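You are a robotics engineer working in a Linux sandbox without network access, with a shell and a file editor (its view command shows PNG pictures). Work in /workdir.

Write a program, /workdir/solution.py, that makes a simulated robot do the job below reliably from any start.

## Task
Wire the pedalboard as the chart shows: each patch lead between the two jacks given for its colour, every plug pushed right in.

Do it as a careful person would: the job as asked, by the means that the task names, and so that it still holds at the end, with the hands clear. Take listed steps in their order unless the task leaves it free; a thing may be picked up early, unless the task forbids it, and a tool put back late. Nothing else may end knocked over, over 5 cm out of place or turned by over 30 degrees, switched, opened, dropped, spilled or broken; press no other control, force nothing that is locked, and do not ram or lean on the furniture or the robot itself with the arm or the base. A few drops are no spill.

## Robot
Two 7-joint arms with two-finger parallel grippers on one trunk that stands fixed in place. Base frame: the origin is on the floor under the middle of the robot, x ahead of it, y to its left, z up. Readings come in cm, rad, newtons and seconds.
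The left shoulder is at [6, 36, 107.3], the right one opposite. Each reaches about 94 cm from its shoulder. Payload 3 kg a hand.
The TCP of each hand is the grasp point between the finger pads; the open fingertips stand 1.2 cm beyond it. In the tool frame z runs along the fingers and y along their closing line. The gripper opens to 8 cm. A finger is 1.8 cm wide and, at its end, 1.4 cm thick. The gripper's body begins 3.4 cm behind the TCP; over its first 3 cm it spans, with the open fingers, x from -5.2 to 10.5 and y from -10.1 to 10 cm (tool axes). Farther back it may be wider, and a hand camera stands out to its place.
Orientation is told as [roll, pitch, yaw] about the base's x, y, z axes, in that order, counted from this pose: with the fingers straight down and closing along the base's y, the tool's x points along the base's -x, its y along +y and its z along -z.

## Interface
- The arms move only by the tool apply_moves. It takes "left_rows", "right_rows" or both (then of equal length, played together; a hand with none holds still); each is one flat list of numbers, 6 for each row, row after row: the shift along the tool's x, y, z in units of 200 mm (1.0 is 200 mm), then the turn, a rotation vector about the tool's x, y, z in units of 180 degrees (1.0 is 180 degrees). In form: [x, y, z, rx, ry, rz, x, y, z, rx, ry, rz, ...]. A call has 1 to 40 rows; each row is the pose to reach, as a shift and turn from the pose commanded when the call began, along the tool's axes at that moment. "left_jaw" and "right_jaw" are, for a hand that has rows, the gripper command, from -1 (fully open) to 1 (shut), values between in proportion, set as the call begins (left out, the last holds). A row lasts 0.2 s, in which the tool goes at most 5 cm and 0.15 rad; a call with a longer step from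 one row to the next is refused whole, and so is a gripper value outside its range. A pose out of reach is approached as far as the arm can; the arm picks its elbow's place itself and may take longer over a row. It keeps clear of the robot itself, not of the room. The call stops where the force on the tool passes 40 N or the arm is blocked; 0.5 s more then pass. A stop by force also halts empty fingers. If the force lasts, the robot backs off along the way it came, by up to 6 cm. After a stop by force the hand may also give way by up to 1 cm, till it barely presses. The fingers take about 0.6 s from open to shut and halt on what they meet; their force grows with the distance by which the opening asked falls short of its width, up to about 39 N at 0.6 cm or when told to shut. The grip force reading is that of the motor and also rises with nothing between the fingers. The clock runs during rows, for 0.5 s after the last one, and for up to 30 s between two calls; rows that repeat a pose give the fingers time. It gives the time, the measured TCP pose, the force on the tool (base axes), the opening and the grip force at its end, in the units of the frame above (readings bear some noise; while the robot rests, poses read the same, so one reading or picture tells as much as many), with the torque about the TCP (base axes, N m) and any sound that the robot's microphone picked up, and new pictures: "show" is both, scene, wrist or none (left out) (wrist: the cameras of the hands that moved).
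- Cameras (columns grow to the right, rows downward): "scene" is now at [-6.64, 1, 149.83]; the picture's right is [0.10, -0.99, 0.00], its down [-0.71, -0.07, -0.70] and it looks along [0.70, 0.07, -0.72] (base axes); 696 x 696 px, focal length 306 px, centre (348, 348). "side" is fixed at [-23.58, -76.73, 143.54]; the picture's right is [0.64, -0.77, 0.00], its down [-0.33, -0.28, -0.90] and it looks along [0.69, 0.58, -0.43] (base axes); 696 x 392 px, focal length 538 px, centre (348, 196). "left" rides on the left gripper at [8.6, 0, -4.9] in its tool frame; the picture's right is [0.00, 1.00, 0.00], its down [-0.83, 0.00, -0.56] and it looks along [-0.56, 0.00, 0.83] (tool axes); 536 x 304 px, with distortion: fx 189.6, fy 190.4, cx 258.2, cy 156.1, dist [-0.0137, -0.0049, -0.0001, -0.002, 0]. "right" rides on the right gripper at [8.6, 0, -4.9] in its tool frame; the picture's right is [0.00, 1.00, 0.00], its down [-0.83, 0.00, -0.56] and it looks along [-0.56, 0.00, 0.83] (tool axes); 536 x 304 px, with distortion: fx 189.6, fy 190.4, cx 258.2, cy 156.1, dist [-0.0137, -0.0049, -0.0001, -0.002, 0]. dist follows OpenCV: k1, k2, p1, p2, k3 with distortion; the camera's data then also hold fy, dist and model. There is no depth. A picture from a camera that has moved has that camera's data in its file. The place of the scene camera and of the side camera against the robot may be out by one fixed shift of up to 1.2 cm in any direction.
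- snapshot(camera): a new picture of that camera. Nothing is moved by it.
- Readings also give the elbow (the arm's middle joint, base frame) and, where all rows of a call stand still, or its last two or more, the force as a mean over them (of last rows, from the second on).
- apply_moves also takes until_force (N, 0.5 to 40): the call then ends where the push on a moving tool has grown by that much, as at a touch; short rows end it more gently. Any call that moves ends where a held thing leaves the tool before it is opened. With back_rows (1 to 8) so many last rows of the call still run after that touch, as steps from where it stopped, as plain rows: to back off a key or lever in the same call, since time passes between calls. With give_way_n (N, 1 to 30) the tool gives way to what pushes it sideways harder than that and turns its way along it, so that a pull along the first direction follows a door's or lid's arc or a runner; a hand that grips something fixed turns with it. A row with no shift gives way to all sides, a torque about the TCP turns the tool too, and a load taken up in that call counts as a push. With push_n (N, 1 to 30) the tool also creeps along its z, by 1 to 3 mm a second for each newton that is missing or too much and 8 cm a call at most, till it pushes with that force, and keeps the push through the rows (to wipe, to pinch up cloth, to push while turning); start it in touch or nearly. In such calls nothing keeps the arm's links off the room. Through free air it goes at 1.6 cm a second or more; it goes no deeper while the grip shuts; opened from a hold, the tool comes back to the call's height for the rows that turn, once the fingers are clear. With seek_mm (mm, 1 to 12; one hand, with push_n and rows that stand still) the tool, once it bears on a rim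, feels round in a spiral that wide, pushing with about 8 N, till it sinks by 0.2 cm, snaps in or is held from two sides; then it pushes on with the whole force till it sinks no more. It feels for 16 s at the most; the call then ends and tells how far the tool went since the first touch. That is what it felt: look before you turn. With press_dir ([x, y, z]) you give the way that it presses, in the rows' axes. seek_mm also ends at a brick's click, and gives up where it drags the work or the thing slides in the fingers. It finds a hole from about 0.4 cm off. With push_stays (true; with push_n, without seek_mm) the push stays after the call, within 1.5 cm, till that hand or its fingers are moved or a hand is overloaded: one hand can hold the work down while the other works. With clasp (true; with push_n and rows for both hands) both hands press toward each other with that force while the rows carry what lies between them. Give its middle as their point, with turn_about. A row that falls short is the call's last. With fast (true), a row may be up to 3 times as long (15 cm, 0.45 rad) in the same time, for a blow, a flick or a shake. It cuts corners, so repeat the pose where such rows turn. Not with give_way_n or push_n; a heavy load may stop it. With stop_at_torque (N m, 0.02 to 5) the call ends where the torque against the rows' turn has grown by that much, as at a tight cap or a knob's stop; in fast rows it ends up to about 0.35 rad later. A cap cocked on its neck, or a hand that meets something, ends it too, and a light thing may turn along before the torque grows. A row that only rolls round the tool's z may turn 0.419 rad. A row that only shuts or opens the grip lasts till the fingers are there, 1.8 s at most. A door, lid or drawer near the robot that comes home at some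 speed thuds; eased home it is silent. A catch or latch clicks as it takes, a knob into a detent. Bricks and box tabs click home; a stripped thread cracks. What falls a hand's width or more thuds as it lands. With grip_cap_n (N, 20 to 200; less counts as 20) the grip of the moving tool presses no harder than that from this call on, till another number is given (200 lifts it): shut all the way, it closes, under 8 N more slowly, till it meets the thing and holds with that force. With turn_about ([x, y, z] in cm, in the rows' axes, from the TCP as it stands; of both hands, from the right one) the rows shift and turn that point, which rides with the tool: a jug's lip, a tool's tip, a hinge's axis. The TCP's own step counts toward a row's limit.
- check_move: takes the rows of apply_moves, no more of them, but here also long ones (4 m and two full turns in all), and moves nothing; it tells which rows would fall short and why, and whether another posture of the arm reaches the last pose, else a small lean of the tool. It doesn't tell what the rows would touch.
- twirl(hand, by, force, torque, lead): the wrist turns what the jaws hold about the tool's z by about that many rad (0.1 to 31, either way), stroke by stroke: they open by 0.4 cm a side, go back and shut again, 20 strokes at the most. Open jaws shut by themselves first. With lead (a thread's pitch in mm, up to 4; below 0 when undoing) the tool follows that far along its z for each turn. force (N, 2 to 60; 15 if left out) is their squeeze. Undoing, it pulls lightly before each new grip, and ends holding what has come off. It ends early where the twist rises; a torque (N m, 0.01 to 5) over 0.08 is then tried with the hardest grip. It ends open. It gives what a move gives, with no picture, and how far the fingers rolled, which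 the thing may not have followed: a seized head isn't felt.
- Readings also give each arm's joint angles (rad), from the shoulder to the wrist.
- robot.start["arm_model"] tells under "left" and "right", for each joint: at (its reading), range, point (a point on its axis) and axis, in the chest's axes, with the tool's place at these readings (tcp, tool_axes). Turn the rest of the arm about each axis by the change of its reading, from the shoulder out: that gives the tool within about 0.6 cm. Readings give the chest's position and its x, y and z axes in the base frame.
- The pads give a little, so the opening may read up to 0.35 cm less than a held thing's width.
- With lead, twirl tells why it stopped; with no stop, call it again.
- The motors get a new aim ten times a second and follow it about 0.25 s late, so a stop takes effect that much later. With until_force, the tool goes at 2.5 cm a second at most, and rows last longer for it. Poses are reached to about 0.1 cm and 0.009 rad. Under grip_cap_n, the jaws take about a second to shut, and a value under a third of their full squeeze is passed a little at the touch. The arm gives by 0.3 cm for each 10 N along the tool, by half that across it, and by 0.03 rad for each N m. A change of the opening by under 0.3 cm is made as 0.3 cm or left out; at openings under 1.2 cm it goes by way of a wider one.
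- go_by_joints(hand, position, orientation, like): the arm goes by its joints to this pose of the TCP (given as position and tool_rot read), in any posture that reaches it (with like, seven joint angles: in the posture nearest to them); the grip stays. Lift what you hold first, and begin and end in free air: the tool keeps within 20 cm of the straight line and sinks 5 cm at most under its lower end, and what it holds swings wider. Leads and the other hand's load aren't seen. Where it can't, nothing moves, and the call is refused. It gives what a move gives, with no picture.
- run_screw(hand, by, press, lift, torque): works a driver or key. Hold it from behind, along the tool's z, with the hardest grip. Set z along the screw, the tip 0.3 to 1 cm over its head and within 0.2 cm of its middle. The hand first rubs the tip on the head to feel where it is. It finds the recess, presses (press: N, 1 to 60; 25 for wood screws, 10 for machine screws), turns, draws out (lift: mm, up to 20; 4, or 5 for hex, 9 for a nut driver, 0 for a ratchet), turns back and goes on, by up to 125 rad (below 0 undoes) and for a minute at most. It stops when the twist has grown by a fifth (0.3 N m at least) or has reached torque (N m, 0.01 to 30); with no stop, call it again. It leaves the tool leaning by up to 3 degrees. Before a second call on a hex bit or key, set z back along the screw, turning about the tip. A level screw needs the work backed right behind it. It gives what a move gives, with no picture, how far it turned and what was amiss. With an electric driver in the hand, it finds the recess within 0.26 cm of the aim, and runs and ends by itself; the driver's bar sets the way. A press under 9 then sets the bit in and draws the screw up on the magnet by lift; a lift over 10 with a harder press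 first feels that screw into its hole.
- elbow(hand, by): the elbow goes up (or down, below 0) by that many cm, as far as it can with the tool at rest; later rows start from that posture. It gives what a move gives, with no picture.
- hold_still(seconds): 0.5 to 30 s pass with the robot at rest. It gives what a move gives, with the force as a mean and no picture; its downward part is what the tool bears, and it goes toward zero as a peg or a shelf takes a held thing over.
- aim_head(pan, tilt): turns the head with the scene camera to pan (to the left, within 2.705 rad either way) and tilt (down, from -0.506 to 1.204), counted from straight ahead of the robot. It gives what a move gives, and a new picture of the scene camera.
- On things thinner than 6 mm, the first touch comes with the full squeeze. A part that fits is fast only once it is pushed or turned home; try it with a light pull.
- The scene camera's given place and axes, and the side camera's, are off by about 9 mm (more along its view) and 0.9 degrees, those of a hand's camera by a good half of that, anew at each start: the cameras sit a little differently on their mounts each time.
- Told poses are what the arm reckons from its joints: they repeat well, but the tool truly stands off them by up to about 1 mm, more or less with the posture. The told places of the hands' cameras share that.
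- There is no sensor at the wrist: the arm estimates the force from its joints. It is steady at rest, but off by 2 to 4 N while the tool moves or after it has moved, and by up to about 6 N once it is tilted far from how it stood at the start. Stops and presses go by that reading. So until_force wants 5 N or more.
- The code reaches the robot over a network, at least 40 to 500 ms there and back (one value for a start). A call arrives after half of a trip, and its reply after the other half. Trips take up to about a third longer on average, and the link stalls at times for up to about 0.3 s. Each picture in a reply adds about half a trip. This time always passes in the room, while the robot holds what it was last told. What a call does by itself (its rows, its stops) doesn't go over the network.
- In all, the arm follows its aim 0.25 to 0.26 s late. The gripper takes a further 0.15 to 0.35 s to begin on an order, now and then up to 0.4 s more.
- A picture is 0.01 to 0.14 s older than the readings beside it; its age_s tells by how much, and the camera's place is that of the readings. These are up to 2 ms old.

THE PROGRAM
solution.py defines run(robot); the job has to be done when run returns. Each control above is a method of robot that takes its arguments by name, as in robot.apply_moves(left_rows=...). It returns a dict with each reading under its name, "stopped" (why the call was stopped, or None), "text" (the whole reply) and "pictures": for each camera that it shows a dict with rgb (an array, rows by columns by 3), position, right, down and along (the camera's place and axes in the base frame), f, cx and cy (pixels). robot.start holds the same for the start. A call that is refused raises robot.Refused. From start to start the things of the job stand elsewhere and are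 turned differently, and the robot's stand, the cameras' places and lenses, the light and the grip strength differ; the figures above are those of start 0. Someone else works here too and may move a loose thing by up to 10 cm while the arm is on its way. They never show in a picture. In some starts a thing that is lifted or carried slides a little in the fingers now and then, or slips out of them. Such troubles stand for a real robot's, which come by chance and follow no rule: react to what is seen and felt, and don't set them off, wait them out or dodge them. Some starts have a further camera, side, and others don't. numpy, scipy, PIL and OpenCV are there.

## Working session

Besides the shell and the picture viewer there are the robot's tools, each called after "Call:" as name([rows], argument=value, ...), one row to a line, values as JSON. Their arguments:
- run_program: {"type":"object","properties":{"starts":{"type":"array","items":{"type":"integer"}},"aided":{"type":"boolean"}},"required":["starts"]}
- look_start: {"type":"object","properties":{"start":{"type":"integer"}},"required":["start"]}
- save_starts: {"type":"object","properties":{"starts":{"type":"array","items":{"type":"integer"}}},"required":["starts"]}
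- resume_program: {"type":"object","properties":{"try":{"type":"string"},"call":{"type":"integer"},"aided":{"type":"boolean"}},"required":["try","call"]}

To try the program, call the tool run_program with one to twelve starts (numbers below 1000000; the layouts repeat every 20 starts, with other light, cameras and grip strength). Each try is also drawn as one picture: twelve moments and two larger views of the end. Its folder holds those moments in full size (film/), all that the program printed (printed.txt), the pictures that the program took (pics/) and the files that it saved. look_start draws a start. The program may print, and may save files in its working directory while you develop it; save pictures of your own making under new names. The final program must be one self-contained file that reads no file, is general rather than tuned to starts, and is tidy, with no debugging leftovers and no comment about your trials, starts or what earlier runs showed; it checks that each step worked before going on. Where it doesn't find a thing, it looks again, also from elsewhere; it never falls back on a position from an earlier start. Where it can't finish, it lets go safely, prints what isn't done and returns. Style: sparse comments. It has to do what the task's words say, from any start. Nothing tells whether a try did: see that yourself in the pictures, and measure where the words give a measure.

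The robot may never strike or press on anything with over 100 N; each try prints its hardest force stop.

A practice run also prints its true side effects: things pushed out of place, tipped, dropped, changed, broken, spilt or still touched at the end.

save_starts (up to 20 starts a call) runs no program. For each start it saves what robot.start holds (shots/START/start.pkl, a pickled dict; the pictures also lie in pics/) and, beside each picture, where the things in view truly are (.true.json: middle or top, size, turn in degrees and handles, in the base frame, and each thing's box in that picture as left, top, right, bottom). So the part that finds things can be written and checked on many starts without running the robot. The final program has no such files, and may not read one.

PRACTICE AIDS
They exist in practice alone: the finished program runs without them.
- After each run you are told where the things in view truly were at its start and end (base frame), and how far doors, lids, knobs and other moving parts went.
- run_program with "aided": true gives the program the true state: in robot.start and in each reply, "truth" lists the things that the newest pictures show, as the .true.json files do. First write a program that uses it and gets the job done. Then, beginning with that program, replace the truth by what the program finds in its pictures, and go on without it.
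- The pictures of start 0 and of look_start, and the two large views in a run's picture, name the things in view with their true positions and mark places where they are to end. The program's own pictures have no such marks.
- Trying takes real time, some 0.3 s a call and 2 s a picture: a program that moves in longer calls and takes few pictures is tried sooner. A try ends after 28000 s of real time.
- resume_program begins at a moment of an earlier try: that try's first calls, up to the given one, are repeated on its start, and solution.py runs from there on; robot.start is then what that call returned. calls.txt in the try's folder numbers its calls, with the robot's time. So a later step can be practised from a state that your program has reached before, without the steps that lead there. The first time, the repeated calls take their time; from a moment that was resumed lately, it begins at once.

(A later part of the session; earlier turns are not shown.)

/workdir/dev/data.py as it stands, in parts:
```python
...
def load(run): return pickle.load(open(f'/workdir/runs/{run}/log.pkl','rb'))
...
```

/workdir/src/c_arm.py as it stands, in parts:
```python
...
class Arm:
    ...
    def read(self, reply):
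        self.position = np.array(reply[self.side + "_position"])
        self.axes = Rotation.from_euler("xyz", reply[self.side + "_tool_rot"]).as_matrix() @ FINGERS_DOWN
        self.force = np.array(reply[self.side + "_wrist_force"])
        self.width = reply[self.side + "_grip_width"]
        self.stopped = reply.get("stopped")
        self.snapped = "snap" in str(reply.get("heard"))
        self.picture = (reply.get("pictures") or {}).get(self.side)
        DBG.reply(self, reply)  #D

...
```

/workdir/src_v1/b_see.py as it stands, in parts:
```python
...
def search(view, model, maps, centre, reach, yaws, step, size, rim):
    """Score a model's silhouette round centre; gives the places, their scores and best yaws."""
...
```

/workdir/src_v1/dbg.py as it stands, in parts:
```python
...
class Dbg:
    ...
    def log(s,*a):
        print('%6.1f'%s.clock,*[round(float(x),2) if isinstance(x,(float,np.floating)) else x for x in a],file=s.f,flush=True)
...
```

View /workdir/runs/023_start17/film.png

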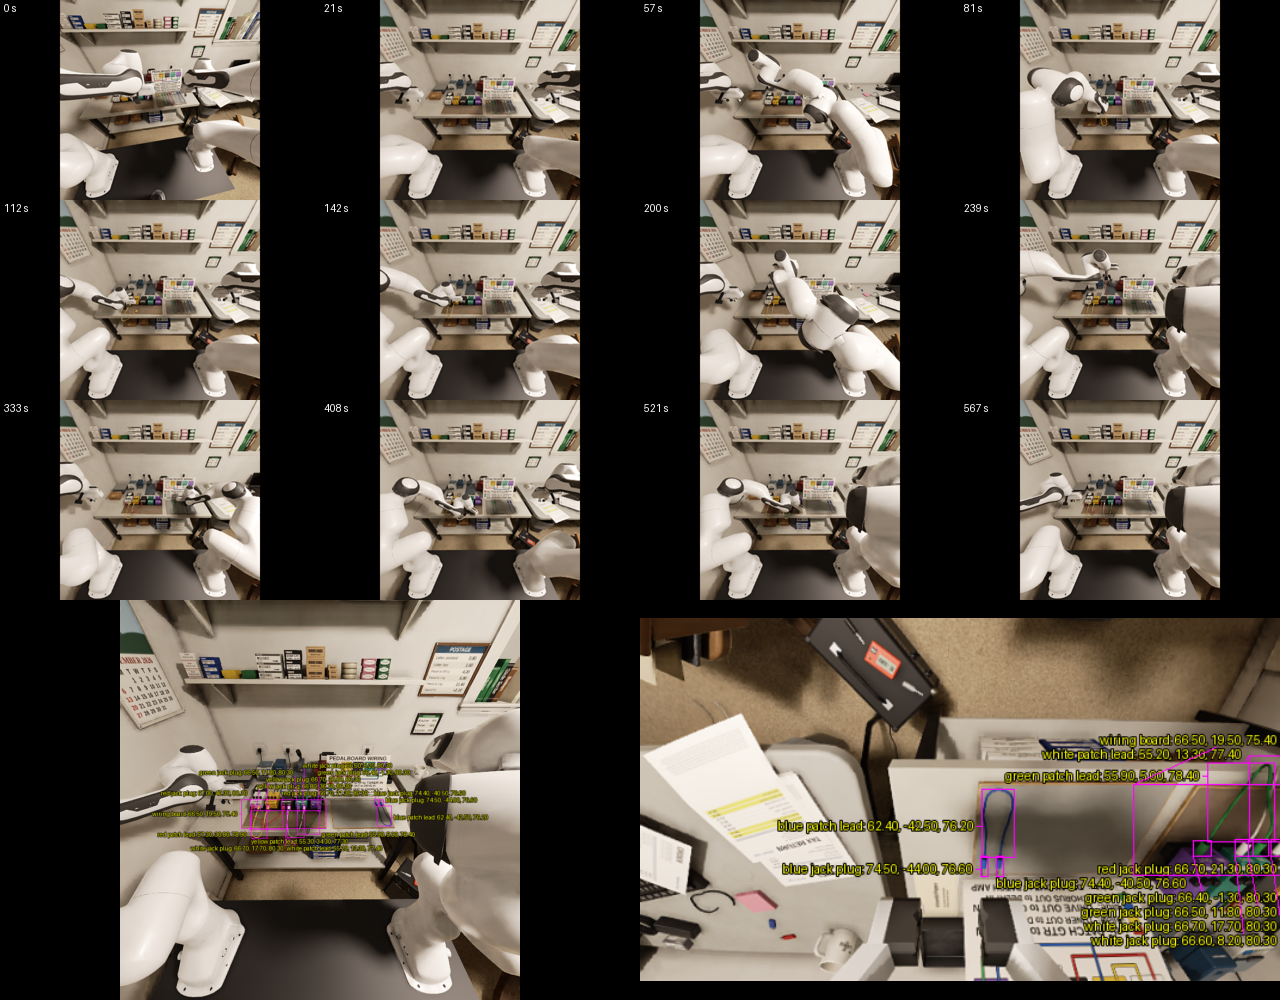

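```bash
cd /workdir && cat > dev/jq.py <<'E'
import pickle,numpy as np,sys
np.set_printoptions(precision=2,suppress=True,linewidth=200)
run=sys.argv[1];a,b=int(sys.argv[2]),int(sys.argv[3]);only=sys.argv[4] if len(sys.argv)>4 else 'lr'
L=pickle.load(open(f'/workdir/runs/{run}/log.pkl','rb'))
for i,(tag,side,m,g,r) in list(enumerate(L))[a:b]:
    if side[0] in only: print(i,tag[:12],side[0],np.round(r[side+'_position']).astype(int),np.round(np.degrees(r[side+'_tool_rot'])).astype(int),np.array(r[side+'_joint angles']),np.round(r[side+'_elbow']).astype(int))
E
python3 dev/jq.py 023_start3 0 26 l; echo; python3 dev/jq.py 023_start0 0 80 l | awk 'NR%2==0'
```

```text
0 __init__<__i l [ 59  24 113] [0 0 0] [ 0.1  -0.03  0.12  1.96  0.01  1.22  0.22] [ 13  34 139]
2 park<survey l [ 42  52 108] [0 0 0] [-0.16 -0.49 -0.24  2.53 -0.12  1.1  -0.31] [ -2  37 139]
4 survey l [50 34 98] [0 0 0] [ 0.03 -0.18  0.01  2.53  0.    0.79  0.04] [  8  36 140]
5 survey l [61 46 87] [  0 -15   0] [-0.15  0.31 -0.02  2.34  0.21  0.24 -0.37] [ 23  39 135]
6 survey l [52 34 89] [  0 -15   0] [ 0.12  0.04 -0.09  2.69 -0.04  0.14  0.07] [ 16  35 138]
7 survey l [61 22 87] [  0 -15   0] [ 0.32  0.33 -0.08  2.32 -0.16  0.25  0.39] [ 23  31 135]
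13 table_view<h l [72  0 90] [0 0 0] [ 0.46  0.83  0.05  1.26 -0.04  1.05  0.52] [ 32  23 122]
14 pick l [72  0 81] [  4 -15  -1] [ 0.58  0.89 -0.08  1.46 -0.23  0.62  0.69] [ 31  20 121]
15 grip<pick l [72  0 77] [  4 -15  -1] [ 0.58  0.97 -0.08  1.43 -0.23  0.57  0.71] [ 32  20 118]
16 face<insert l [61 48 89] [  0 -15   0] [ 1.98 -0.43 -2.27  2.31 -0.71  0.37  0.27] [ 19  50 134]
17 insert<_run_ l [62 44 81] [  0 -15   0] [ 2.23 -0.61 -2.5   2.24 -1.05  0.29  0.6 ] [ 24  52 130]
18 shift<releas l [66 44 85] [  0 -15   0] [ 2.06 -0.72 -2.25  2.12 -1.07  0.5   0.56] [ 23  55 128]
19 table_view<h l [58 32 90] [0 0 0] [ 2.01 -0.54 -1.94  2.28 -0.74  0.79  0.59] [ 21  50 133]
20 pick l [60 36 82] [  4 -15 -29] [ 2.08 -0.73 -2.23  2.28 -1.3   0.42  0.36] [ 24  55 128]
21 grip<pick l [60 36 78] [  4 -15 -29] [ 2.17 -0.8  -2.34  2.23 -1.45  0.38  0.47] [ 26  55 125]
22 face<insert l [61 54 89] [  0 -15   0] [ 1.72 -0.63 -2.09  2.22 -0.93  0.51  0.29] [ 16  57 131]
23 insert<_run_ l [62 50 81] [  0 -15   0] [ 1.98 -0.73 -2.34  2.17 -1.16  0.39  0.52] [ 21  57 127]
24 shift<releas l [66 50 85] [  0 -15   0] [ 1.98 -0.74 -2.25  2.08 -1.02  0.51  0.42] [ 22  56 127]
25 table_view<h l [68 -2 89] [ 0 -3  0] [ 2.86 -1.47 -1.62  1.4  -1.51  1.53  1.11] [ 38  37 110]

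2 park<survey l [ 42  52 108] [0 0 0] [-0.51 -0.48  0.08  2.53  0.04  1.09 -0.45] [  0  32 139]
5 survey l [60 40 86] [  0 -15   0] [-0.38  0.3   0.27  2.42 -0.25  0.17  0.1 ] [ 23  40 135]
7 survey l [60 16 86] [  0 -15   0] [ 0.07  0.38  0.24  2.26 -0.56  0.31  0.81] [ 25  33 134]
14 pick l [72 -5 81] [  4 -15  -1] [ 0.44  0.99  0.19  1.27 -0.52  0.76  0.89] [ 33  21 118]
16 face<insert l [61 43 89] [  0 -15   0] [ 0.36  0.28 -0.44  2.37  0.46  0.29 -0.48] [ 22  34 136]
18 shift<releas l [66 39 85] [  0 -15   0] [ 0.02  0.43 -0.06  2.22  0.15  0.23 -0.18] [ 27  36 132]
20 pick l [60 32 81] [  4 -15 -26] [ 0.04  0.41  0.05  2.42  0.13  0.05 -0.49] [ 26  35 133]
22 face<insert l [61 49 89] [  0 -15   0] [-0.17  0.27 -0.04  2.35  0.23  0.28 -0.42] [ 22  39 136]
24 shift<releas l [66 45 85] [  0 -15   0] [-0.22  0.45  0.07  2.2   0.07  0.23 -0.22] [ 27  40 132]
29 pick l [58 16 81] [  0 -15  12] [ 0.26  0.44  0.06  2.29 -0.7   0.24  1.19] [ 26  30 132]
31 face<insert l [61 33 89] [  0 -15   0] [ 0.36  0.25 -0.28  2.4   0.18  0.25 -0.08] [ 21  33 136]
33 shift<releas l [66 30 85] [  0 -15   0] [ 0.26  0.45 -0.14  2.2   0.12  0.23  0.02] [ 27  32 132]
35 pick l [55 17 81] [  0 -15 -54] [ 0.17  0.4   0.22  2.41  0.41  0.14 -0.99] [ 25  31 133]
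37 face<insert l [61 52 89] [  0 -15  -1] [-0.07  0.3  -0.2   2.29  0.39  0.33 -0.61] [ 23  39 135]
39 shift<releas l [67 49 85] [  0 -15  -1] [-0.37  0.48  0.15  2.15 -0.    0.26 -0.25] [ 27  43 132]
47 pick l [61  6 81] [  4 -15 -25] [ 0.14  0.61  0.33  2.04 -0.79  0.34  0.69] [ 30  30 129]
49 face<insert l [61 30 89] [  0 -15  -1] [-0.32  0.28  0.39  2.36 -0.43  0.29  0.43] [ 22  38 136]
51 shift<releas l [66 26 85] [  0 -14   0] [ 0.01  0.46  0.13  2.17 -0.31  0.28  0.4 ] [ 27  35 132]
59 pick l [61 -4 81] [  4 -15 -46] [ 0.22  0.74  0.41  1.84 -0.69  0.41  0.3 ] [ 32  27 125]
61 face<insert l [62 24 89] [  0 -15  -1] [-0.13  0.29  0.31  2.32 -0.43  0.31  0.54] [ 23  36 135]
63 shift<releas l [67 20 85] [  0 -15  -1] [ 0.39  0.49 -0.13  2.12 -0.04  0.28  0.32] [ 27  28 131]
73 pick l [55 -2 81] [  0 -15 -84] [ 0.13  0.64  0.49  2.06 -0.22  0.35 -0.75] [ 30  29 128]
75 face<insert l [62 39 89] [  0 -15   0] [-0.15  0.26  0.09  2.37 -0.01  0.25 -0.07] [ 22  38 136]
77 shift<releas l [67 36 85] [  0 -15   0] [-0.02  0.45  0.03  2.19 -0.02  0.24  0.01] [ 27  36 132]
79 face l [62 36 89] [  0 -15   0] [-0.04  0.26  0.04  2.36 -0.02  0.27  0.01] [ 22  36 136]
```

```bash
cd /workdir && cat > dev/lg.py <<'E'
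import sys,re
run=sys.argv[1];a,b=float(sys.argv[2]),float(sys.argv[3]);pat=sys.argv[4] if len(sys.argv)>4 else '.'
for l in open(f'/workdir/runs/{run}/log.txt'):
    t=float(l.split()[0])
    if a<=t<=b and re.search(pat,l): print(re.sub(r'\[ ','[',re.sub(r' +',' ',l.rstrip().replace('array','').replace('<_run_code','').replace('np.float64','')))[:190])
E
python3 dev/lg.py 023_start9 36 150 | grep -v "table_view\|TROUBLE" | awk '!s[substr($0,8,24)]++' | head -50; echo; python3 dev/lg.py 023_start16 36 100 | grep -v "table_view\|TROUBLE"| head -30
```

```text
 47.2 spot yellow [(0.61, ([82.66, 5.36, 76.66, 0. ])), (0.6, ([82.71, 8.81, 76.66, 0. ]))]
 47.2 spot red [(0.68, ([82.71, -5.59, 76.66, 0. ]))]
 47.2 spot green [(0.69, ([82.76, 1.51, 76.66, 0. ])), (0.68, ([82.76, -1.89, 76.66, 0. ]))]
 50.6 spot yellow [(0.56, ([82.61, 5.36, 76.66, 0. ])), (0.54, ([82.66, 8.76, 76.66, 0. ]))]
 50.6 spot red [(0.69, ([82.66, -9.04, 76.66, 0. ])), (0.66, ([82.66, -5.59, 76.66, 0. ]))]
 53.8 spot red [(0.68, ([82.66, -9.09, 76.66, 0. ])), (0.66, ([82.71, -5.69, 76.66, -3. ]))]
 57.0 spot yellow [(0.59, ([82.66, 5.36, 76.66, 0. ])), (0.58, ([82.66, 8.81, 76.66, 0. ]))]
 57.0 spot red [(0.67, ([82.66, -5.59, 76.66, -3. ]))]
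 57.0 spot green [(0.68, ([82.71, 1.61, 76.66, 0. ])), (0.68, ([82.71, -1.89, 76.66, 0. ]))]
 60.1 spot yellow [(0.57, ([82.61, 5.31, 76.66, 0. ])), (0.54, ([82.71, 8.71, 76.66, 0. ]))]
 60.1 spot red [(0.69, ([82.71, -9.14, 76.66, 0. ])), (0.67, ([82.71, -5.69, 76.66, 0. ]))]
 73.6 spot red [(0.75, ([82.66, -9.19, 76.66, 0. ])), (0.75, ([82.66, -5.79, 76.66, 0. ]))]
 73.6 spot yellow [(0.74, ([82.71, 5.11, 76.66, 3. ])), (0.72, ([82.66, 8.56, 76.66, 3. ])), (0.29, ([78.16, 4.56, 76.66, 0. ]))]
 73.6 spot green [(0.77, ([82.71, 1.36, 76.66, 0. ])), (0.74, ([82.71, -2.09, 76.66, 0. ]))]
 73.6 spot blue [(0.72, ([82.66, -20.04, 76.66, 0. ]))]
 73.6 spot white [(0.7, ([82.71, -13.09, 76.66, -3. ])), (0.68, ([82.71, -16.54, 76.66, -3. ]))]
 73.6 PLAN red right [82.66 -9.19 76.66 0. ] 4 -10.07 False
 78.3 . pick r [82.43 -9.26 81.46] [-0.2 -14.8 -0.3] [-0.9 -2.4 2.2] 2.07 pic20
 78.3 fit red 0.78 [82.66 -9.24 76.66 0. ] skew 0 open 2.1
 79.5 . pick r [82.4 -9.17 79.28] [0.3 -15.2 0.1] [0.3 -2. 1.6] 2.07
 81.5 . pick r [82.39 -9.3 77.41] [-0.3 -15.2 0.2] [-3.5 -0.5 0.9] 2.07
 83.5 . grip<pick r [82.4 -9.31 77.41] [-0.3 -14.7 0.2] [-2.9 -0.3 1. ] 1.25 pic21 inhand [1.3 0.01 -0.8 ] tilt 90
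 83.5 held Hold(colour='red', tilt=(14.725015334862155), drop=(0.7487811740750914), taken_from=([82.66, -9.24, 76.66, 0. ])) 1.25
 83.5 pass -23.07 8
 87.8 . swing_over<pass_on r [83.5 -5.85 123.72] [-0.1 -55.1 -0.2] [-1.6 -5.1 0.8] 1.25
 90.8 . swing_over<pass_on r [79.08 13.56 123.71] [0.1 -55.2 0.1] [1.3 -3.2 0.1] 1.25
 90.8 hang [('r', [71.1, 14.0, 84.4], 3), ('r', [80.6, 13.6, 124.0], 130)]
 96.4 . put_down<pass_on r [69.66 15.09 79.5 ] [0.2 -14.6 -0.3] [-1.4 -3.3 1.3] 1.25
 100.0 . grip<release r [69.65 15.11 78.67] [0.1 -14.5 -0.3] [-1. -2.8 1.9] 2.75
 101.4 . shift<release r [69.62 15.05 82.21] [0.1 -14.5 -0.3] [-1.3 -1.4 0.7] 2.75
 109.9 spot red [(0.6, ([69.91, 14.82, 76.66, 0. ])), (0.54, ([68.51, 13.12, 76.66, -39. ]))]
 117.4 spot red [(0.6, ([69.86, 14.87, 76.66, -3. ])), (0.57, ([68.51, 13.22, 76.66, -36. ]))]
 119.2 spot red [(0.61, ([69.86, 14.87, 76.66, -3. ])), (0.57, ([68.51, 13.22, 76.66, -36. ]))]
 128.0 spot white [(0.8, ([82.71, -13.04, 76.66, 0. ])), (0.77, ([82.71, -16.49, 76.66, 0. ])), (0.4, ([79.61, -1.09, 76.66, 144. ]))]
 128.0 spot green [(0.79, ([82.71, -2.19, 76.66, 0. ])), (0.79, ([82.66, 1.36, 76.66, 3. ]))]
 128.0 spot blue [(0.77, ([82.66, -20.04, 76.66, 0. ])), (0.75, ([82.66, -23.59, 76.66, -3. ]))]
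 128.0 PLAN white right [82.71 -16.49 76.66 0. ] 5 -13.57 False
 131.7 . pick r [82.45 -16.52 81.45] [0.2 -15.1 -0.3] [-1. -1.9 1.2] 2.05 pic28
 131.7 fit white 0.79 [82.66 -16.49 76.66 0. ] skew 0 open 2.1
 133.0 . pick r [82.39 -16.48 79.31] [-0.3 -15.1 -0.1] [-1.5 -4.1 2.1] 2.05
 135.0 . pick r [82.39 -16.45 77.47] [0.2 -15.1 0.3] [-2.5 -2.2 1.6] 2.05
 137.0 . grip<pick r [82.41 -16.48 77.51] [0.2 -14.6 0.3] [-0.1 -0.7 2.1] 1.25 pic29 inhand [1.3 -0.03 -0.9 ] tilt 90
 137.0 held Hold(colour='white', tilt=(14.61042377583599), drop=(0.8487811740750999), taken_from=([82.66, -16.49, 76.66, 0. ])) 1.25
 137.0 pass -44.07 -8
 141.3 . swing_over<pass_on r [83.54 -12.94 123.65] [0.2 -55. -0.4] [-0.4 -4.9 -0.1] 1.25
 143.5 hang [('w', [71.1, -13.9, 83.5], 1), ('w', [78.6, -14.0, 123.8], 130)]

 38.7 spot yellow [(0.69, ([82.65, -6.32, 76.67, 0. ])), (0.69, ([82.7 , -9.77, 76.67, 0. ]))]
 38.7 spot red [(0.72, ([82.7 , -20.67, 76.67, 0. ]))]
 38.7 spot green [(0.72, ([82.7 , -13.52, 76.67, 0. ])), (0.7, ([82.7 , -17.07, 76.67, -3. ]))]
 38.7 PLAN yellow right [82.7 -9.77 76.67 0. ] 2 -0.53 False
 42.5 . pick r [82.5 -9.81 81.54] [4.5 -15. -1. ] [-2. -0.1 -0.7] 2.13 pic14
 42.5 fit yellow 0.75 [82.7 -9.87 76.67 0. ] skew 0 open 2.1
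 43.8 . pick r [82.46 -9.92 79.4 ] [4. -15. -0.9] [-3.2 0.1 -0.6] 2.13
 45.8 . pick r [82.46 -9.95 77.53] [3.9 -15. -0.9] [-1.9 1.1 -0.1] 2.13
 47.9 . grip<pick r [82.46 -9.95 77.52] [3.9 -15. -0.9] [-1.8 1.2 0.1] 1.26 pic15 inhand [1.24 -0.01 -0.92] tilt 90
 47.9 held Hold(colour='yellow', tilt=(15.01149423242757), drop=(0.8522673483392396), taken_from=([82.7 , -9.87, 76.67, 0. ])) 1.26
 47.9 pass -8.53 8
 52.2 . swing_over<pass_on r [83.68 -6.52 123.75] [0.1 -54.9 -0.1] [-3.1 -1.2 -2.4] 1.26
 55.1 . swing_over<pass_on r [78.75 14.02 123.64] [0.6 -54.9 -0.4] [-2.4 0.1 -1.5] 1.26
 55.1 hang [('y', [71.3, 14.3, 83.7], 2), ('y', [80.4, 14.0, 123.8], 130)]
 56.4 . swing_over<pass_on r [78.65 14.33 123.26] [0.7 -55. -0.4] [-1.8 -1.3 -1. ] 1.26
 60.7 . put_down<pass_on r [69.64 14.39 79.54] [-0.2 -15.1 0. ] [-1.6 -0.1 -2.1] 1.26
 62.5 . put_down<pass_on r [69.74 14.41 78.72] [-0.3 -15.1 0. ] [-1. 1.3 -1.5] 1.26 stopped in row 6 (right hand): the force on the tool changed
 64.6 . grip<release r [69.74 14.33 78.72] [0.3 -15.1 -0.2] [-1.5 1.3 -1.2] 2.76
 66.0 . shift<release r [69.67 14.36 82.23] [0.3 -15.1 -0.2] [-0.2 -0.2 -1.9] 2.76
 74.6 spot yellow [(0.58, ([69.77, 13.61, 76.67, -3. ])), (0.54, ([68.92, 15.36, 76.67, -12. ]))]
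 77.1 spot yellow [(0.56, ([69.77, 13.61, 76.67, -3. ])), (0.52, ([68.92, 15.31, 76.67, -12. ]))]
 79.1 spot yellow [(0.57, ([69.77, 13.61, 76.67, -3. ])), (0.52, ([68.92, 15.31, 76.67, -12. ]))]
 81.2 spot yellow [(0.57, ([69.82, 13.61, 76.67, -3. ])), (0.54, ([68.92, 15.31, 76.67, -12. ]))]
 83.1 spot yellow [(0.57, ([69.82, 13.61, 76.67, -3. ])), (0.53, ([68.92, 15.31, 76.67, -12. ]))]
 91.7 spot red [(0.8, ([82.7 , -20.77, 76.67, 0. ])), (0.8, ([82.75, -24.22, 76.67, 0. ]))]
 91.7 spot green [(0.82, ([82.75, -17.07, 76.67, 0. ])), (0.78, ([82.75, -13.57, 76.67, 3. ]))]
 91.7 spot blue [(0.74, ([82.75, -35.17, 76.67, -3. ]))]
 91.7 spot white [(0.71, ([82.75, -28.12, 76.67, -3. ])), (0.61, ([82.8 , -31.72, 76.67, -6. ])), (0.43, ([73.25, -36.47, 76.67, 90. ]))]
 91.7 PLAN red right [82.75 -24.22 76.67 0. ] 0 8.97 False
 96.0 . pick r [82.56 -24.28 81.44] [-0.1 -15.1 0. ] [-1.1 0.4 -0.9] 2.06 pic22
```

```bash
cd /workdir && cat > dev/pc.py <<'E'
import pickle,sys,numpy as np,cv2
# usage: pc.py run:idx,idx run:idx ...
ims=[]
for a in sys.argv[1:]:
    run,idx=a.split(':');L=pickle.load(open(f'/workdir/runs/{run}/log.pkl','rb'))
    for i in map(int,idx.split(',')):
        tag,side,m,g,r=L[i];im=np.clip(r['pictures'][side]['rgb']*1.25,0,255).astype(np.uint8)[::-1,::-1].copy()
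        cv2.putText(im,f'{run[4:]} {i} {tag[:12]} {side[0]}',(4,14),0,0.5,(0,255,255));ims.append(im)
while len(ims)%3: ims.append(np.zeros_like(ims[0]))
cv2.imwrite('/workdir/v/pc.png',np.vstack([np.hstack(ims[i:i+3]) for i in range(0,len(ims),3)])[...,::-1])
E
grep -n "pic" runs/023_start16/log.txt | sed -n 14,20p | cut -c1-110; grep "hunt" runs/023_start4/log.txt | cut -c1-130 | sed -n 6,12p;  grep -B4 "no white" runs/023_start11/log.txt | head -6 | cut -c1-200;grep -B4 "no yellow" runs/023_start4/log.txt | head -6 | cut -c1-200;grep -B8 "no yellow" runs/023_start2/log.txt | head -9 | cut -c1-200
```

```text
28:  38.7    . table_view<hunt r [78.99 -7.62 89.76] [ 0.   0.1 -0.1] [-1.6 -0.1 -2.1] 8.0   pic13
33:  42.5    . pick r [82.5  -9.81 81.54] [  4.5 -15.   -1. ] [-2.  -0.1 -0.7] 2.13   pic14
35:  43.8    . pick<_run_code r [82.46 -9.92 79.4 ] [  4.  -15.   -0.9] [-3.2  0.1 -0.6] 2.13   
36:  45.8    . pick<_run_code r [82.46 -9.95 77.53] [  3.9 -15.   -0.9] [-1.9  1.1 -0.1] 2.13   
37:  47.9    . grip<pick r [82.46 -9.95 77.52] [  3.9 -15.   -0.9] [-1.8  1.2  0.1] 1.26   pic15 inhand [ 1.24
49:  74.6    . table_view<hunt l [67.79 22.44 89.47] [-0.1  0.5  0.2] [1.3 1.1 0.5] 8.0   pic16
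52:  77.1    . table_view<hunt l [69.24 13.61 89.6 ] [0.  0.2 0.2] [ 0.6 -0.1  0.9] 8.0   pic17
 285.9    . table_view<hunt r [ 67.27 -33.14  89.66] [-0.3 -0.1  0.1] [3.2 1.4 1.6] 2.24   pic38
 359.4    . table_view<hunt l [52.95  4.33 89.54] [-0.1 -0.1  0.2] [-2.6  2.9  0.5] 2.18   pic44
 368.7    . table_view<hunt l [47.91  4.61 89.56] [-0.1  0.   0.3] [-1.7  1.7 -1.7] 2.88   pic46
 381.4    . table_view<hunt r [42.12 -9.64 89.61] [-0.1 -0.1 -0.1] [1.7 1.2 0.2] 2.88   pic48
 388.3    . table_view<hunt r [ 41.53 -13.98  89.62] [0.  0.3 0. ] [1.4 1.2 0.6] 2.88   pic50
 397.5    . table_view<hunt r [ 37.47 -22.96  89.63] [-0.1  0.2 -0.1] [ 2.7  0.5 -0.3] 2.88   pic52
 403.3    . table_view<hunt r [ 67.04 -18.53  89.6 ] [-0.1  0.2  0. ] [1.  0.4 1.4] 2.88   pic54
 220.2    . shift<release r [55.3  23.28 84.64] [ -0.2 -15.    1.3] [ 0.5  0.4 -1. ] 2.27   pic36
 225.2    . park<table_view r [ 41.81 -52.1  107.78] [ 0.3  0.  -0.2] [1.4 0.1 1. ] 2.27   
 227.6    . table_view<hunt l [47.32 34.91 89.67] [0.2 0.  1.4] [-0.1 -0.1  0.9] 2.27   pic37
 227.6 spot white [(0.8, array([52.32, 30.88, 76.67, 33.  ])), (0.28, array([41.22, 21.63, 76.67, 33.  ]))]
 227.6 TROUBLE no white plug can be grasped
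 229.5    . table_view<hunt l [51.78 30.89 89.62] [-0.3  0.1  1.3] [0.2 0.3 0.4] 2.27   pic38
  45.4    . table_view<hunt l [ 67.18 -11.26  89.19] [ 0.2  0.4 -0.1] [-1.9  1.   0.7] 8.0   pic13
  45.4 spot yellow [(0.7, array([ 67.67, -11.43,  76.62,  -3.  ])), (0.7, array([ 67.67, -14.68,  76.62,   0.  ]))]
  45.4 spot red [(0.78, array([ 67.67, -25.63,  76.62,   0.  ]))]
  45.4 spot green [(0.76, array([ 67.72, -21.93,  76.62,   0.  ])), (0.75, array([ 67.67, -18.48,  76.62,   0.  ]))]
  45.4 TROUBLE no yellow plug can be grasped
  74.2    . table_view<hunt l [63.01 27.36 89.3 ] [0.1 0.5 0.4] [-1.6  1.2 -0.4] 7.99   pic16
  74.2 spot yellow [(0.52, array([65.11, 19.26, 76.6 ,  6.  ])), (0.47, array([ 62.66,  17.66,  76.6 , -36.  ]))]
  74.2 PLAN yellow left [ 62.66  17.66  76.6  -36.  ] 2 -0.69 True
  76.7    . pick l [62.36 17.68 81.35] [  0.3 -15.3   1.8] [-0.5  0.1  0.2] 4.69   pic17
  76.7 fit yellow 0.41 [ 62.56  17.71  76.6  -33.  ] skew 38 open 4.68
  76.7 TROUBLE the yellow plug is not where it was
  78.8    . table_view<hunt l [64.6  19.33 89.62] [-0.2  0.3  0.1] [-1.3  0.9  0.3] 4.69   pic18
  78.8 spot yellow [(0.46, array([ 65.76,  19.36,  76.6 , 177.  ])), (0.44, array([ 62.56,  17.76,  76.6 , -36.  ]))]
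  78.8 TROUBLE no yellow plug can be grasped
```

```bash
cd /workdir && cat > dev/sumry.py <<'E'
import sys,re,glob,numpy as np
def nums(s): return [float(x) for x in re.findall(r'-?\d+\.?\d*(?:e-?\d+)?',s)]
for d in sorted(glob.glob(f'/workdir/runs/{sys.argv[1]}*')):
    print('==',d.split('/')[-1]);cur='';ped=None;lastjack=None
    for l in open(d+'/log.txt'):
        w=l.split()
        if w[1]=='survey': ped=np.array(nums(l[l.index('['):l.index(']')]))
        if w[1]=='track': ped2=np.array(nums(l[l.index('['):l.index(']')]));cur+=' ped%s'%np.round(ped2-ped,1)[[0,1,3]].tolist() if np.abs(ped2-ped).max()>0.45 else '';ped=ped2
        if w[1]=='PLAN':
            p=nums(l[l.index('['):l.index(']')]);rest=l[l.index(']')+1:].split()
            cur=f'{float(w[0]):4.0f} {w[2][0]} {w[3][0]} j{rest[0]} at({p[0]-ped[0]:.0f},{p[1]-ped[1]:.0f},{p[3]:.0f}) lane {float(rest[1]):.0f}'
        if w[1]=='fit': sk=w[w.index('skew')+1];sc=w[3]
        if 'inhand' in l:
            h=nums(l[l.index('inhand'):]) 
            if 'grip<pick' in l: cur+=f' s{sk} f{sc} h({h[0]:.2f},{h[2]:.2f},{h[3]:.0f})'
            elif ' insert' in l: cur+=f'>({h[0]:.2f},{h[2]:.2f},{h[3]:.0f})'
        if w[1]=='push': cur+=f' p{w[3]}';mf=0
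        if w[1]=='twist': 
            q=nums(l[l.index('['):]);mf=max(mf,-q[3]);last=q[0]
        if w[1]=='IN': print(cur,f'n{w[5]} F{mf:.0f} end{last:.2f}','' if w[4]=='True' else 'NOSNAP');cur=''
        if w[1]=='TROUBLE' and cur: print(cur,'TROUBLE',' '.join(w[2:8]));cur=''
E
python3 dev/sumry.py 023
```

```text
== 023_start0
  51 y l j2 at(6,-33,0) lane -1 s0 f0.62 h(1.33,-0.80,90)>(1.33,-0.89,90) p-1.11 n5 F11 end0.31 
 119 y l j1 at(-7,4,-45) lane 5 s20 f0.74 h(1.33,-0.87,91)>(1.25,-0.82,91) p-1.06 n6 F11 end0.45 
 227 r l j4 at(-9,-12,12) lane -10 s0 f0.79 h(1.35,-0.72,90)>(1.36,-0.67,90) p-1.05 n5 F9 end0.50 
 294 r l j0 at(-12,-11,-54) lane 2 s0 f0.71 h(1.14,-0.69,90)>(1.17,-0.75,90) p-1.65 n8 F12 end0.61 
 366 w r j7 at(5,-55,-3) lane -22 s0 f0.79 h(1.13,-0.79,90)>(1.22,-0.80,90) p-0.95 n4 F10 end0.18 
 438 w l j5 at(-6,-22,-54) lane -14 s30 f0.8 h(1.29,-0.85,90)>(1.23,-0.85,90) p-1.06 n6 F12 end0.23 
 501 g r j9 at(5,-40,0) lane -34 s0 f0.77 h(1.14,-0.83,90)>(1.25,-0.79,90) p-0.84 n4 F8 end0.42 
 570 g l j6 at(-6,-32,-45) lane -20 s0 f0.67 h(1.31,-0.92,90)>(1.29,-0.95,90) p-1.49 n8 F14 end0.50 
 643 b r j8 at(5,-62,0) lane -34 s0 f0.57 h(1.21,-0.78,90)>(1.20,-0.81,90) p-1.11 n4 F10 end0.23 
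 718 b l j3 at(-13,-31,-84) lane 22 s0 f0.6 h(1.23,-0.79,90)>(1.19,-0.85,90) p-0.95 n5 F12 end0.33 
== 023_start10
  89 y l j2 at(-8,-4,3) lane -1 s0 f0.65 h(1.26,-0.86,90)>(1.29,-0.90,90) p-1.08 n4 F8 end0.14 
 147 y l j1 at(-6,2,-33) lane 5 s10 f0.66 h(1.37,-0.91,90)>(1.32,-0.89,90) p-1.0 n3 F9 end0.09 
 239 r l j4 at(-12,-7,-63) lane -10 s0 f0.74 h(1.24,-0.81,89) TROUBLE the left hand was held up
== 023_start11
  44 y l j1 at(6,-34,0) lane 5 s0 f0.54 h(1.42,-0.85,90)>(1.34,-0.81,90) p-1.08 n3 F6 end0.03 
  96 y l j2 at(-10,3,-63) lane -0 s0 f0.56 h(1.19,-0.92,90)>(1.23,-0.94,90) p-1.04 n4 F11 end0.12 
 154 w r j7 at(6,-56,-3) lane 1 s0 f0.74 h(1.23,-0.81,90)>(1.35,-0.75,90) p-1.8 n8 F13 end0.20 
 242 g r j6 at(6,-42,0) lane -20 s0 f0.75 h(1.36,-0.88,90)>(1.46,-0.87,90) p-1.05 n3 F8 end0.08 
 299 g l j9 at(-7,-18,-45) lane -35 s30 f0.66 h(0.62,-0.99,83)>(0.59,-1.01,84) p-2.12 n11 F12 end1.23 NOSNAP
 369 b r j8 at(6,-63,0) lane -35 s0 f0.62 h(1.40,-0.80,90) ped[0.4, -0.1, 1.1]>(1.47,-0.82,90) p-1.29 n3 F6 end-0.04 
 427 b l j3 at(-13,-33,-84) lane 22 s0 f0.58 h(1.32,-0.84,90)>(1.27,-0.85,90) p-1.55 n6 F12 end0.20 
== 023_start16
  39 y r j2 at(6,-33,0) lane -1 s0 f0.75 h(1.24,-0.92,90) TROUBLE no yellow plug can be grasped
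 132 r l j4 at(-7,-24,0) lane 14 s0 f0.76 h(1.30,-0.88,90)>(1.24,-0.84,89) p-1.11 n3 F6 end0.11 
 185 r l j0 at(-12,9,39) lane 9 s0 f0.78 h(1.28,-0.87,89)>(1.29,-0.92,89) p-1.05 n3 F11 end0.04 
 269 w l j5 at(-11,-19,12) lane -18 s0 f0.71 h(1.26,-0.52,98)>(1.27,-0.55,98) p-2.92 TROUBLE the white plug missed its jack
 320 w l j5 at(-7,-16,21) lane -18 s0 f0.8 h(1.17,-0.82,90)>(1.20,-0.84,90) p-1.01 n4 F9 end0.17 
 375 w l j7 at(-9,-16,-66) lane -22 s20 f0.53 h(0.90,-0.92,89)>(0.89,-0.98,89) p-0.77 n4 F7 end0.54 
 427 g r j9 at(6,-40,0) lane -34 s0 f0.76 h(1.29,-0.88,90) TROUBLE the right hand was held up
 461 g r j9 at(-6,-34,78) lane -34 s0 f0.76 h(1.19,-0.91,90) TROUBLE the right hand was held up
 508 b r j8 at(6,-62,0) lane -30 s0 f0.68 h(1.17,-0.84,90) TROUBLE the right hand was held up
 546 b r j8 at(6,-62,0) lane -30 TROUBLE the blue plug is not where
 555 b r j8 at(6,-62,0) lane -30 TROUBLE the blue plug is not where
 563 b r j8 at(6,-62,0) lane -30 TROUBLE the blue plug is not where
 572 b r j8 at(6,-62,0) lane -30 TROUBLE the blue plug is not where
 580 b r j8 at(6,-62,0) lane -30 TROUBLE the blue plug is not where
== 023_start17
  78 y l j1 at(-9,2,6) lane 5 s0 f0.6 h(1.35,-0.74,90)>(1.44,-0.72,91) p-1.22 n4 F8 end-0.00 
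 131 y l j2 at(-9,7,-36) lane -0 s0 f0.66 h(1.27,-0.92,90)>(1.27,-0.99,90) p-1.59 n5 F10 end0.19 
 222 r l j4 at(-12,-11,-63) lane -10 s0 f0.74 h(1.30,-0.80,90)>(1.35,-0.82,91) p-1.08 n3 F11 end0.04 
 272 r l j0 at(-7,-6,-30) lane 2 s10 f0.75 h(1.32,-0.92,90)>(1.37,-0.88,91) p-1.1 n8 F13 end0.24 
 326 w r j5 at(7,-53,0) lane -14 s0 f0.75 h(0.94,-0.81,90)>(1.06,-0.64,90) p-2.45 n7 F11 end0.42 
 399 w l j7 at(-10,-11,-36) lane -21 s0 f0.58 h(1.31,-0.92,90)>(1.25,-0.92,90) p-1.09 n5 F11 end0.19 
 452 g r j6 at(6,-42,0) lane -20 s0 f0.76 h(1.38,-0.72,90)>(1.28,-0.75,90) p-1.81 n6 F11 end0.12 
 512 g l j9 at(-9,-18,-57) lane -35 s20 f0.71 h(1.41,-0.77,92)>(1.48,-0.83,91) p-1.16 n3 F5 end-0.01 
== 023_start18
  45 y l j1 at(6,-34,0) lane 5 s0 f0.69 h(1.31,-0.76,90)>(1.33,-0.79,90) p-1.2 n5 F10 end0.14 
 106 y l j2 at(-6,6,-57) lane -1 s38 f0.73 h(1.85,-0.91,90)>(1.87,-0.91,90) p-1.67 n5 F12 end-0.38 
 165 w r j7 at(6,-56,0) lane 1 s0 f0.77 h(1.06,-0.78,90)>(1.20,-0.78,90) p-0.99 n4 F9 end0.21 
 230 w l j5 at(-9,-0,30) lane -14 s0 f0.8 h(1.20,-0.93,90)>(1.25,-0.94,90) p-1.07 n4 F11 end0.05 
 277 g r j6 at(6,-42,0) lane -20 s0 f0.74 h(1.21,-0.77,90)>(1.28,-0.74,90) p-1.06 n4 F10 end0.14 
 340 g l j9 at(-12,-18,-81) lane -35 s0 f0.53 h(1.04,-0.87,86)>(0.95,-0.89,87) p-2.61 n9 F9 end0.50 
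 409 b r j8 at(6,-63,0) lane -35 s0 f0.63 h(1.33,-0.84,90)>(1.42,-0.88,90) p-1.11 n3 F6 end0.04 
 468 b l j3 at(-8,-32,-60) lane 22 s0 f0.62 h(1.28,-0.83,90)>(1.23,-0.79,90) p-1.06 n4 F12 end0.14 
== 023_start19
  48 y l j2 at(6,-33,0) lane -1 s0 f0.7 h(1.48,-0.84,90)>(1.40,-0.83,92) p-1.14 n4 F8 end0.17 
 107 y l j1 at(-6,0,-48) lane 5 s30 f0.69 h(1.35,-0.81,91)>(1.32,-0.86,90) p-0.98 n5 F11 end0.26 
 159 r r j4 at(6,-47,0) lane -10 s0 f0.77 h(1.22,-0.75,90)>(1.24,-0.77,93) p-1.0 n3 F7 end0.15 
 221 r l j0 at(-6,-8,-54) lane 2 s38 f0.75 h(1.76,-1.02,90)>(1.69,-1.02,90) p-2.01 n9 F12 end0.60 
 290 w r j5 at(6,-54,0) lane -14 s0 f0.81 h(1.10,-0.86,90)>(1.20,-0.85,94) p-1.63 n7 F12 end0.47 
 368 w l j7 at(-9,-13,-69) lane -21 s20 f0.58 h(1.53,-0.93,90)>(1.58,-0.87,90) p-1.26 n4 F10 end-0.03 
 418 g r j9 at(5,-40,0) lane -34 s0 f0.65 h(1.25,-0.76,90)>(1.31,-0.82,90) p-1.06 n4 F10 end0.30 
 475 g r j6 at(-9,-32,-57) lane -20 s0 f0.65 h(1.23,-0.83,90)>(1.28,-0.84,90) p-1.54 n7 F10 end0.32 
 534 b r j8 at(5,-58,0) lane -34 s0 f0.78 h(1.20,-0.81,90)>(1.23,-0.75,90) p-1.75 n6 F10 end0.21 
 606 b l j3 at(-6,-33,-42) lane 22 s0 f0.66 h(1.39,-0.70,90)>(1.48,-0.75,90) p-1.15 n5 F11 end0.06 
== 023_start2
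  74 y l j2 at(-9,-10,-36) lane -1 TROUBLE the yellow plug is not where
  80 y l j2 at(-7,-9,-3) lane -1 s0 f0.57 h(0.82,-0.84,85)>(0.81,-0.83,85) p-2.54 n7 F10 end0.41 
 144 y l j1 at(-5,1,-45) lane 5 s38 f0.52 h(1.62,-0.79,92)>(1.60,-0.79,92) p-3.06 n7 F8 end-0.11 
 238 r l j4 at(-7,-14,9) lane -10 s0 f0.77 h(1.12,-0.82,89)>(1.15,-0.76,89) p-1.51 n5 F8 end0.22 
 292 r l j0 at(-8,-9,-42) lane 2 s10 f0.73 h(1.29,-0.93,90)>(1.25,-0.95,90) p-1.02 n3 F10 end0.08 
 335 w r j5 at(6,-55,-3) lane -14 s0 f0.76 h(1.21,-0.77,90) TROUBLE the right hand was held up
 372 w l j5 at(-5,-30,90) lane -14 s0 f0.79 h(1.19,-0.72,89)>(1.16,-0.75,89) p-0.86 n3 F8 end0.12 
 425 w l j7 at(-8,-16,-45) lane -21 s10 f0.62 h(1.18,-0.91,90)>(1.10,-0.85,90) p-0.91 n3 F7 end0.14 
 469 g r j9 at(5,-40,-3) lane -34 s0 f0.76 h(1.25,-0.80,90) TROUBLE the right hand was held up
 501 g r j9 at(5,-40,-3) lane -34 TROUBLE the green plug is not where
 516 b r j8 at(5,-62,0) lane -30 s0 f0.61 h(1.22,-0.70,90) TROUBLE the right hand was held up
 552 b r j8 at(5,-62,0) lane -31 s0 f0.69 h(1.20,-0.81,90) TROUBLE the right hand was held up
 591 b r j8 at(6,-62,-21) lane -31 s0 f0.7 h(1.32,-0.77,90) TROUBLE the right hand was held up
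 629 b r j8 at(-10,-34,96) lane -31 s0 f0.56 h(0.45,-0.64,81) TROUBLE the right hand was held up
== 023_start3
  46 y l j2 at(6,-33,0) lane -1 s0 f0.63 h(1.33,-0.86,90)>(1.38,-0.77,92) p-1.73 n6 F12 end0.21 
 111 y l j1 at(-7,3,-48) lane 5 s20 f0.72 h(1.49,-0.92,91)>(1.44,-0.92,91) p-1.89 n8 F12 end0.22 
 225 w l j5 at(-12,-16,12) lane -14 s0 f0.64 h(1.44,-0.31,106) ped[0.2, -0.0, -0.5]>(1.50,-0.30,106) p-2.99 TROUBLE the white plug missed its jack
 274 w l j5 at(-11,-16,-45) lane -14 s0 f0.55 h(1.16,-0.84,90)>(1.24,-0.80,90) p-0.89 n3 F9 end0.04 
 325 w l j7 at(-5,-12,-30) lane 1 s30 f0.83 h(1.16,-0.94,90)>(1.14,-0.91,90) p-0.9 n4 F11 end0.24 
 371 g r j9 at(5,-40,0) lane -34 s0 f0.77 h(1.16,-0.77,90) ped[0.1, 0.0, 0.5]>(1.13,-0.82,90) p-1.58 n6 F9 end0.37 
 441 g l j6 at(-8,-31,-63) lane -20 s0 f0.64 h(1.42,-0.92,91)>(1.36,-0.83,95) p-2.99 n7 F8 end-0.06 
 500 b r j8 at(5,-62,0) lane -34 s0 f0.58 h(1.17,-0.80,90) TROUBLE the right hand was held up
 538 b r j8 at(-8,-37,93) lane -34 s0 f0.67 h(1.14,-0.82,89) TROUBLE the right hand was held up
== 023_start4
  48 y l j2 at(6,-33,0) lane -1 s0 f0.69 h(1.25,-0.88,90)>(1.26,-0.94,90) p-1.71 n8 F13 end0.67 
 118 y l j1 at(-8,1,-54) lane 5 s30 f0.76 h(1.25,-0.92,90)>(1.30,-0.90,90) p-1.16 n7 F12 end0.45 
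 175 r r j4 at(6,-47,0) lane -10 s0 f0.78 h(1.12,-0.85,90)>(1.13,-0.81,91) p-0.97 n3 F9 end0.13 
 234 r l j0 at(-8,-10,-60) lane 2 s30 f0.8 h(1.22,-0.85,91)>(1.22,-0.79,91) p-1.08 n5 F9 end0.52 
 286 w r j5 at(5,-54,0) lane -14 s0 f0.83 h(1.27,-0.75,90)>(1.11,-0.87,90) p-1.72 n7 F10 end0.44 
 359 w l j7 at(-14,-13,-93) lane -22 TROUBLE the white plug is not where
 369 w r j7 at(-20,-28,90) lane -22 TROUBLE the white plug is not where
 381 w r j7 at(-20,-32,-105) lane -22 TROUBLE the right hand was held up
 388 w r j7 at(-24,-41,93) lane -22 TROUBLE the white plug is not where
 398 w r j7 at(-23,-49,9) lane -22 TROUBLE the white plug is not where
 403 g r j9 at(5,-40,0) lane -34 s0 f0.78 h(1.14,-0.83,90)>(1.14,-0.72,95) p-2.86 n8 F11 end0.10 
 467 g r j6 at(-12,-32,-84) lane -20 s0 f0.57 h(1.08,-0.83,90)>(1.09,-0.76,90) p-1.57 n5 F10 end0.09 
 517 b r j8 at(5,-58,0) lane -34 s0 f0.79 h(1.24,-0.78,90)>(1.19,-0.74,91) p-1.75 n7 F11 end0.30 
 589 b l j3 at(-12,-32,-57) lane 22 s0 f0.69 h(1.19,-0.76,90)>(1.29,-0.77,90) p-0.97 n4 F12 end0.12 
== 023_start8
  86 y l j2 at(-8,-5,0) lane -1 s0 f0.64 h(1.18,-0.73,91)>(1.18,-0.79,90) p-1.09 n4 F9 end0.17 
 143 y l j1 at(-8,-1,-39) lane 5 s10 f0.69 h(1.06,-0.83,89)>(1.07,-0.84,92) p-1.0 n5 F11 end0.28 
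 242 r l j4 at(-7,-6,-30) lane -10 s10 f0.71 h(1.18,-0.83,89)>(1.18,-0.73,93) p-2.74 n7 F9 end0.23 
 308 r l j0 at(-11,-9,-48) lane 2 s0 f0.74 h(1.26,-0.81,90)>(1.26,-0.85,90) p-0.91 n3 F6 end0.19 
 356 w r j5 at(5,-54,0) lane -14 s0 f0.79 h(1.11,-0.80,90)>(1.22,-0.88,90) p-0.86 n3 F10 end0.25 
 420 w l j7 at(-7,-14,-48) lane -21 s20 f0.69 h(1.14,-0.94,90)>(1.07,-1.00,90) p-0.83 n3 F6 end0.26 
 469 g r j9 at(5,-40,0) lane -34 s0 f0.78 h(1.29,-0.81,90)>(1.33,-0.78,90) p-1.12 n4 F8 end0.17 
 526 g r j6 at(-10,-32,-66) lane -20 s0 f0.64 h(1.34,-0.82,90)>(1.32,-0.89,90) p-1.67 n5 F8 end0.16 
 578 b r j8 at(5,-58,0) lane -34 s0 f0.81 h(1.32,-0.79,90)>(1.33,-0.84,89) p-1.14 n4 F7 end0.17 
 644 b l j3 at(-11,-32,-54) lane 22 s0 f0.68 h(1.34,-0.75,90)>(1.36,-0.68,92) p-1.12 n4 F8 end0.08 
== 023_start9
  74 r r j4 at(6,-47,0) lane -10 s0 f0.78 h(1.30,-0.80,90) TROUBLE no red plug can be grasped
 166 w l j5 at(-7,-44,3) lane -14 s0 f0.76 h(1.19,-0.90,90)>(1.25,-0.94,90) p-0.88 n3 F7 end0.13 
 218 w l j7 at(-11,-12,-69) lane 1 s0 f0.64 h(1.20,-0.82,90)>(1.18,-0.84,90) p-0.9 n5 F11 end0.39 
 325 b l j3 at(-7,-44,0) lane 20 s0 f0.73 h(1.15,-0.77,87)>(1.11,-0.79,87) p-0.9 n3 F7 end0.14 
 379 b l j8 at(-5,18,27) lane 3 s20 f0.77 h(1.48,-0.94,90)>(1.41,-0.94,90) p-2.03 n6 F11 end-0.02 
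```

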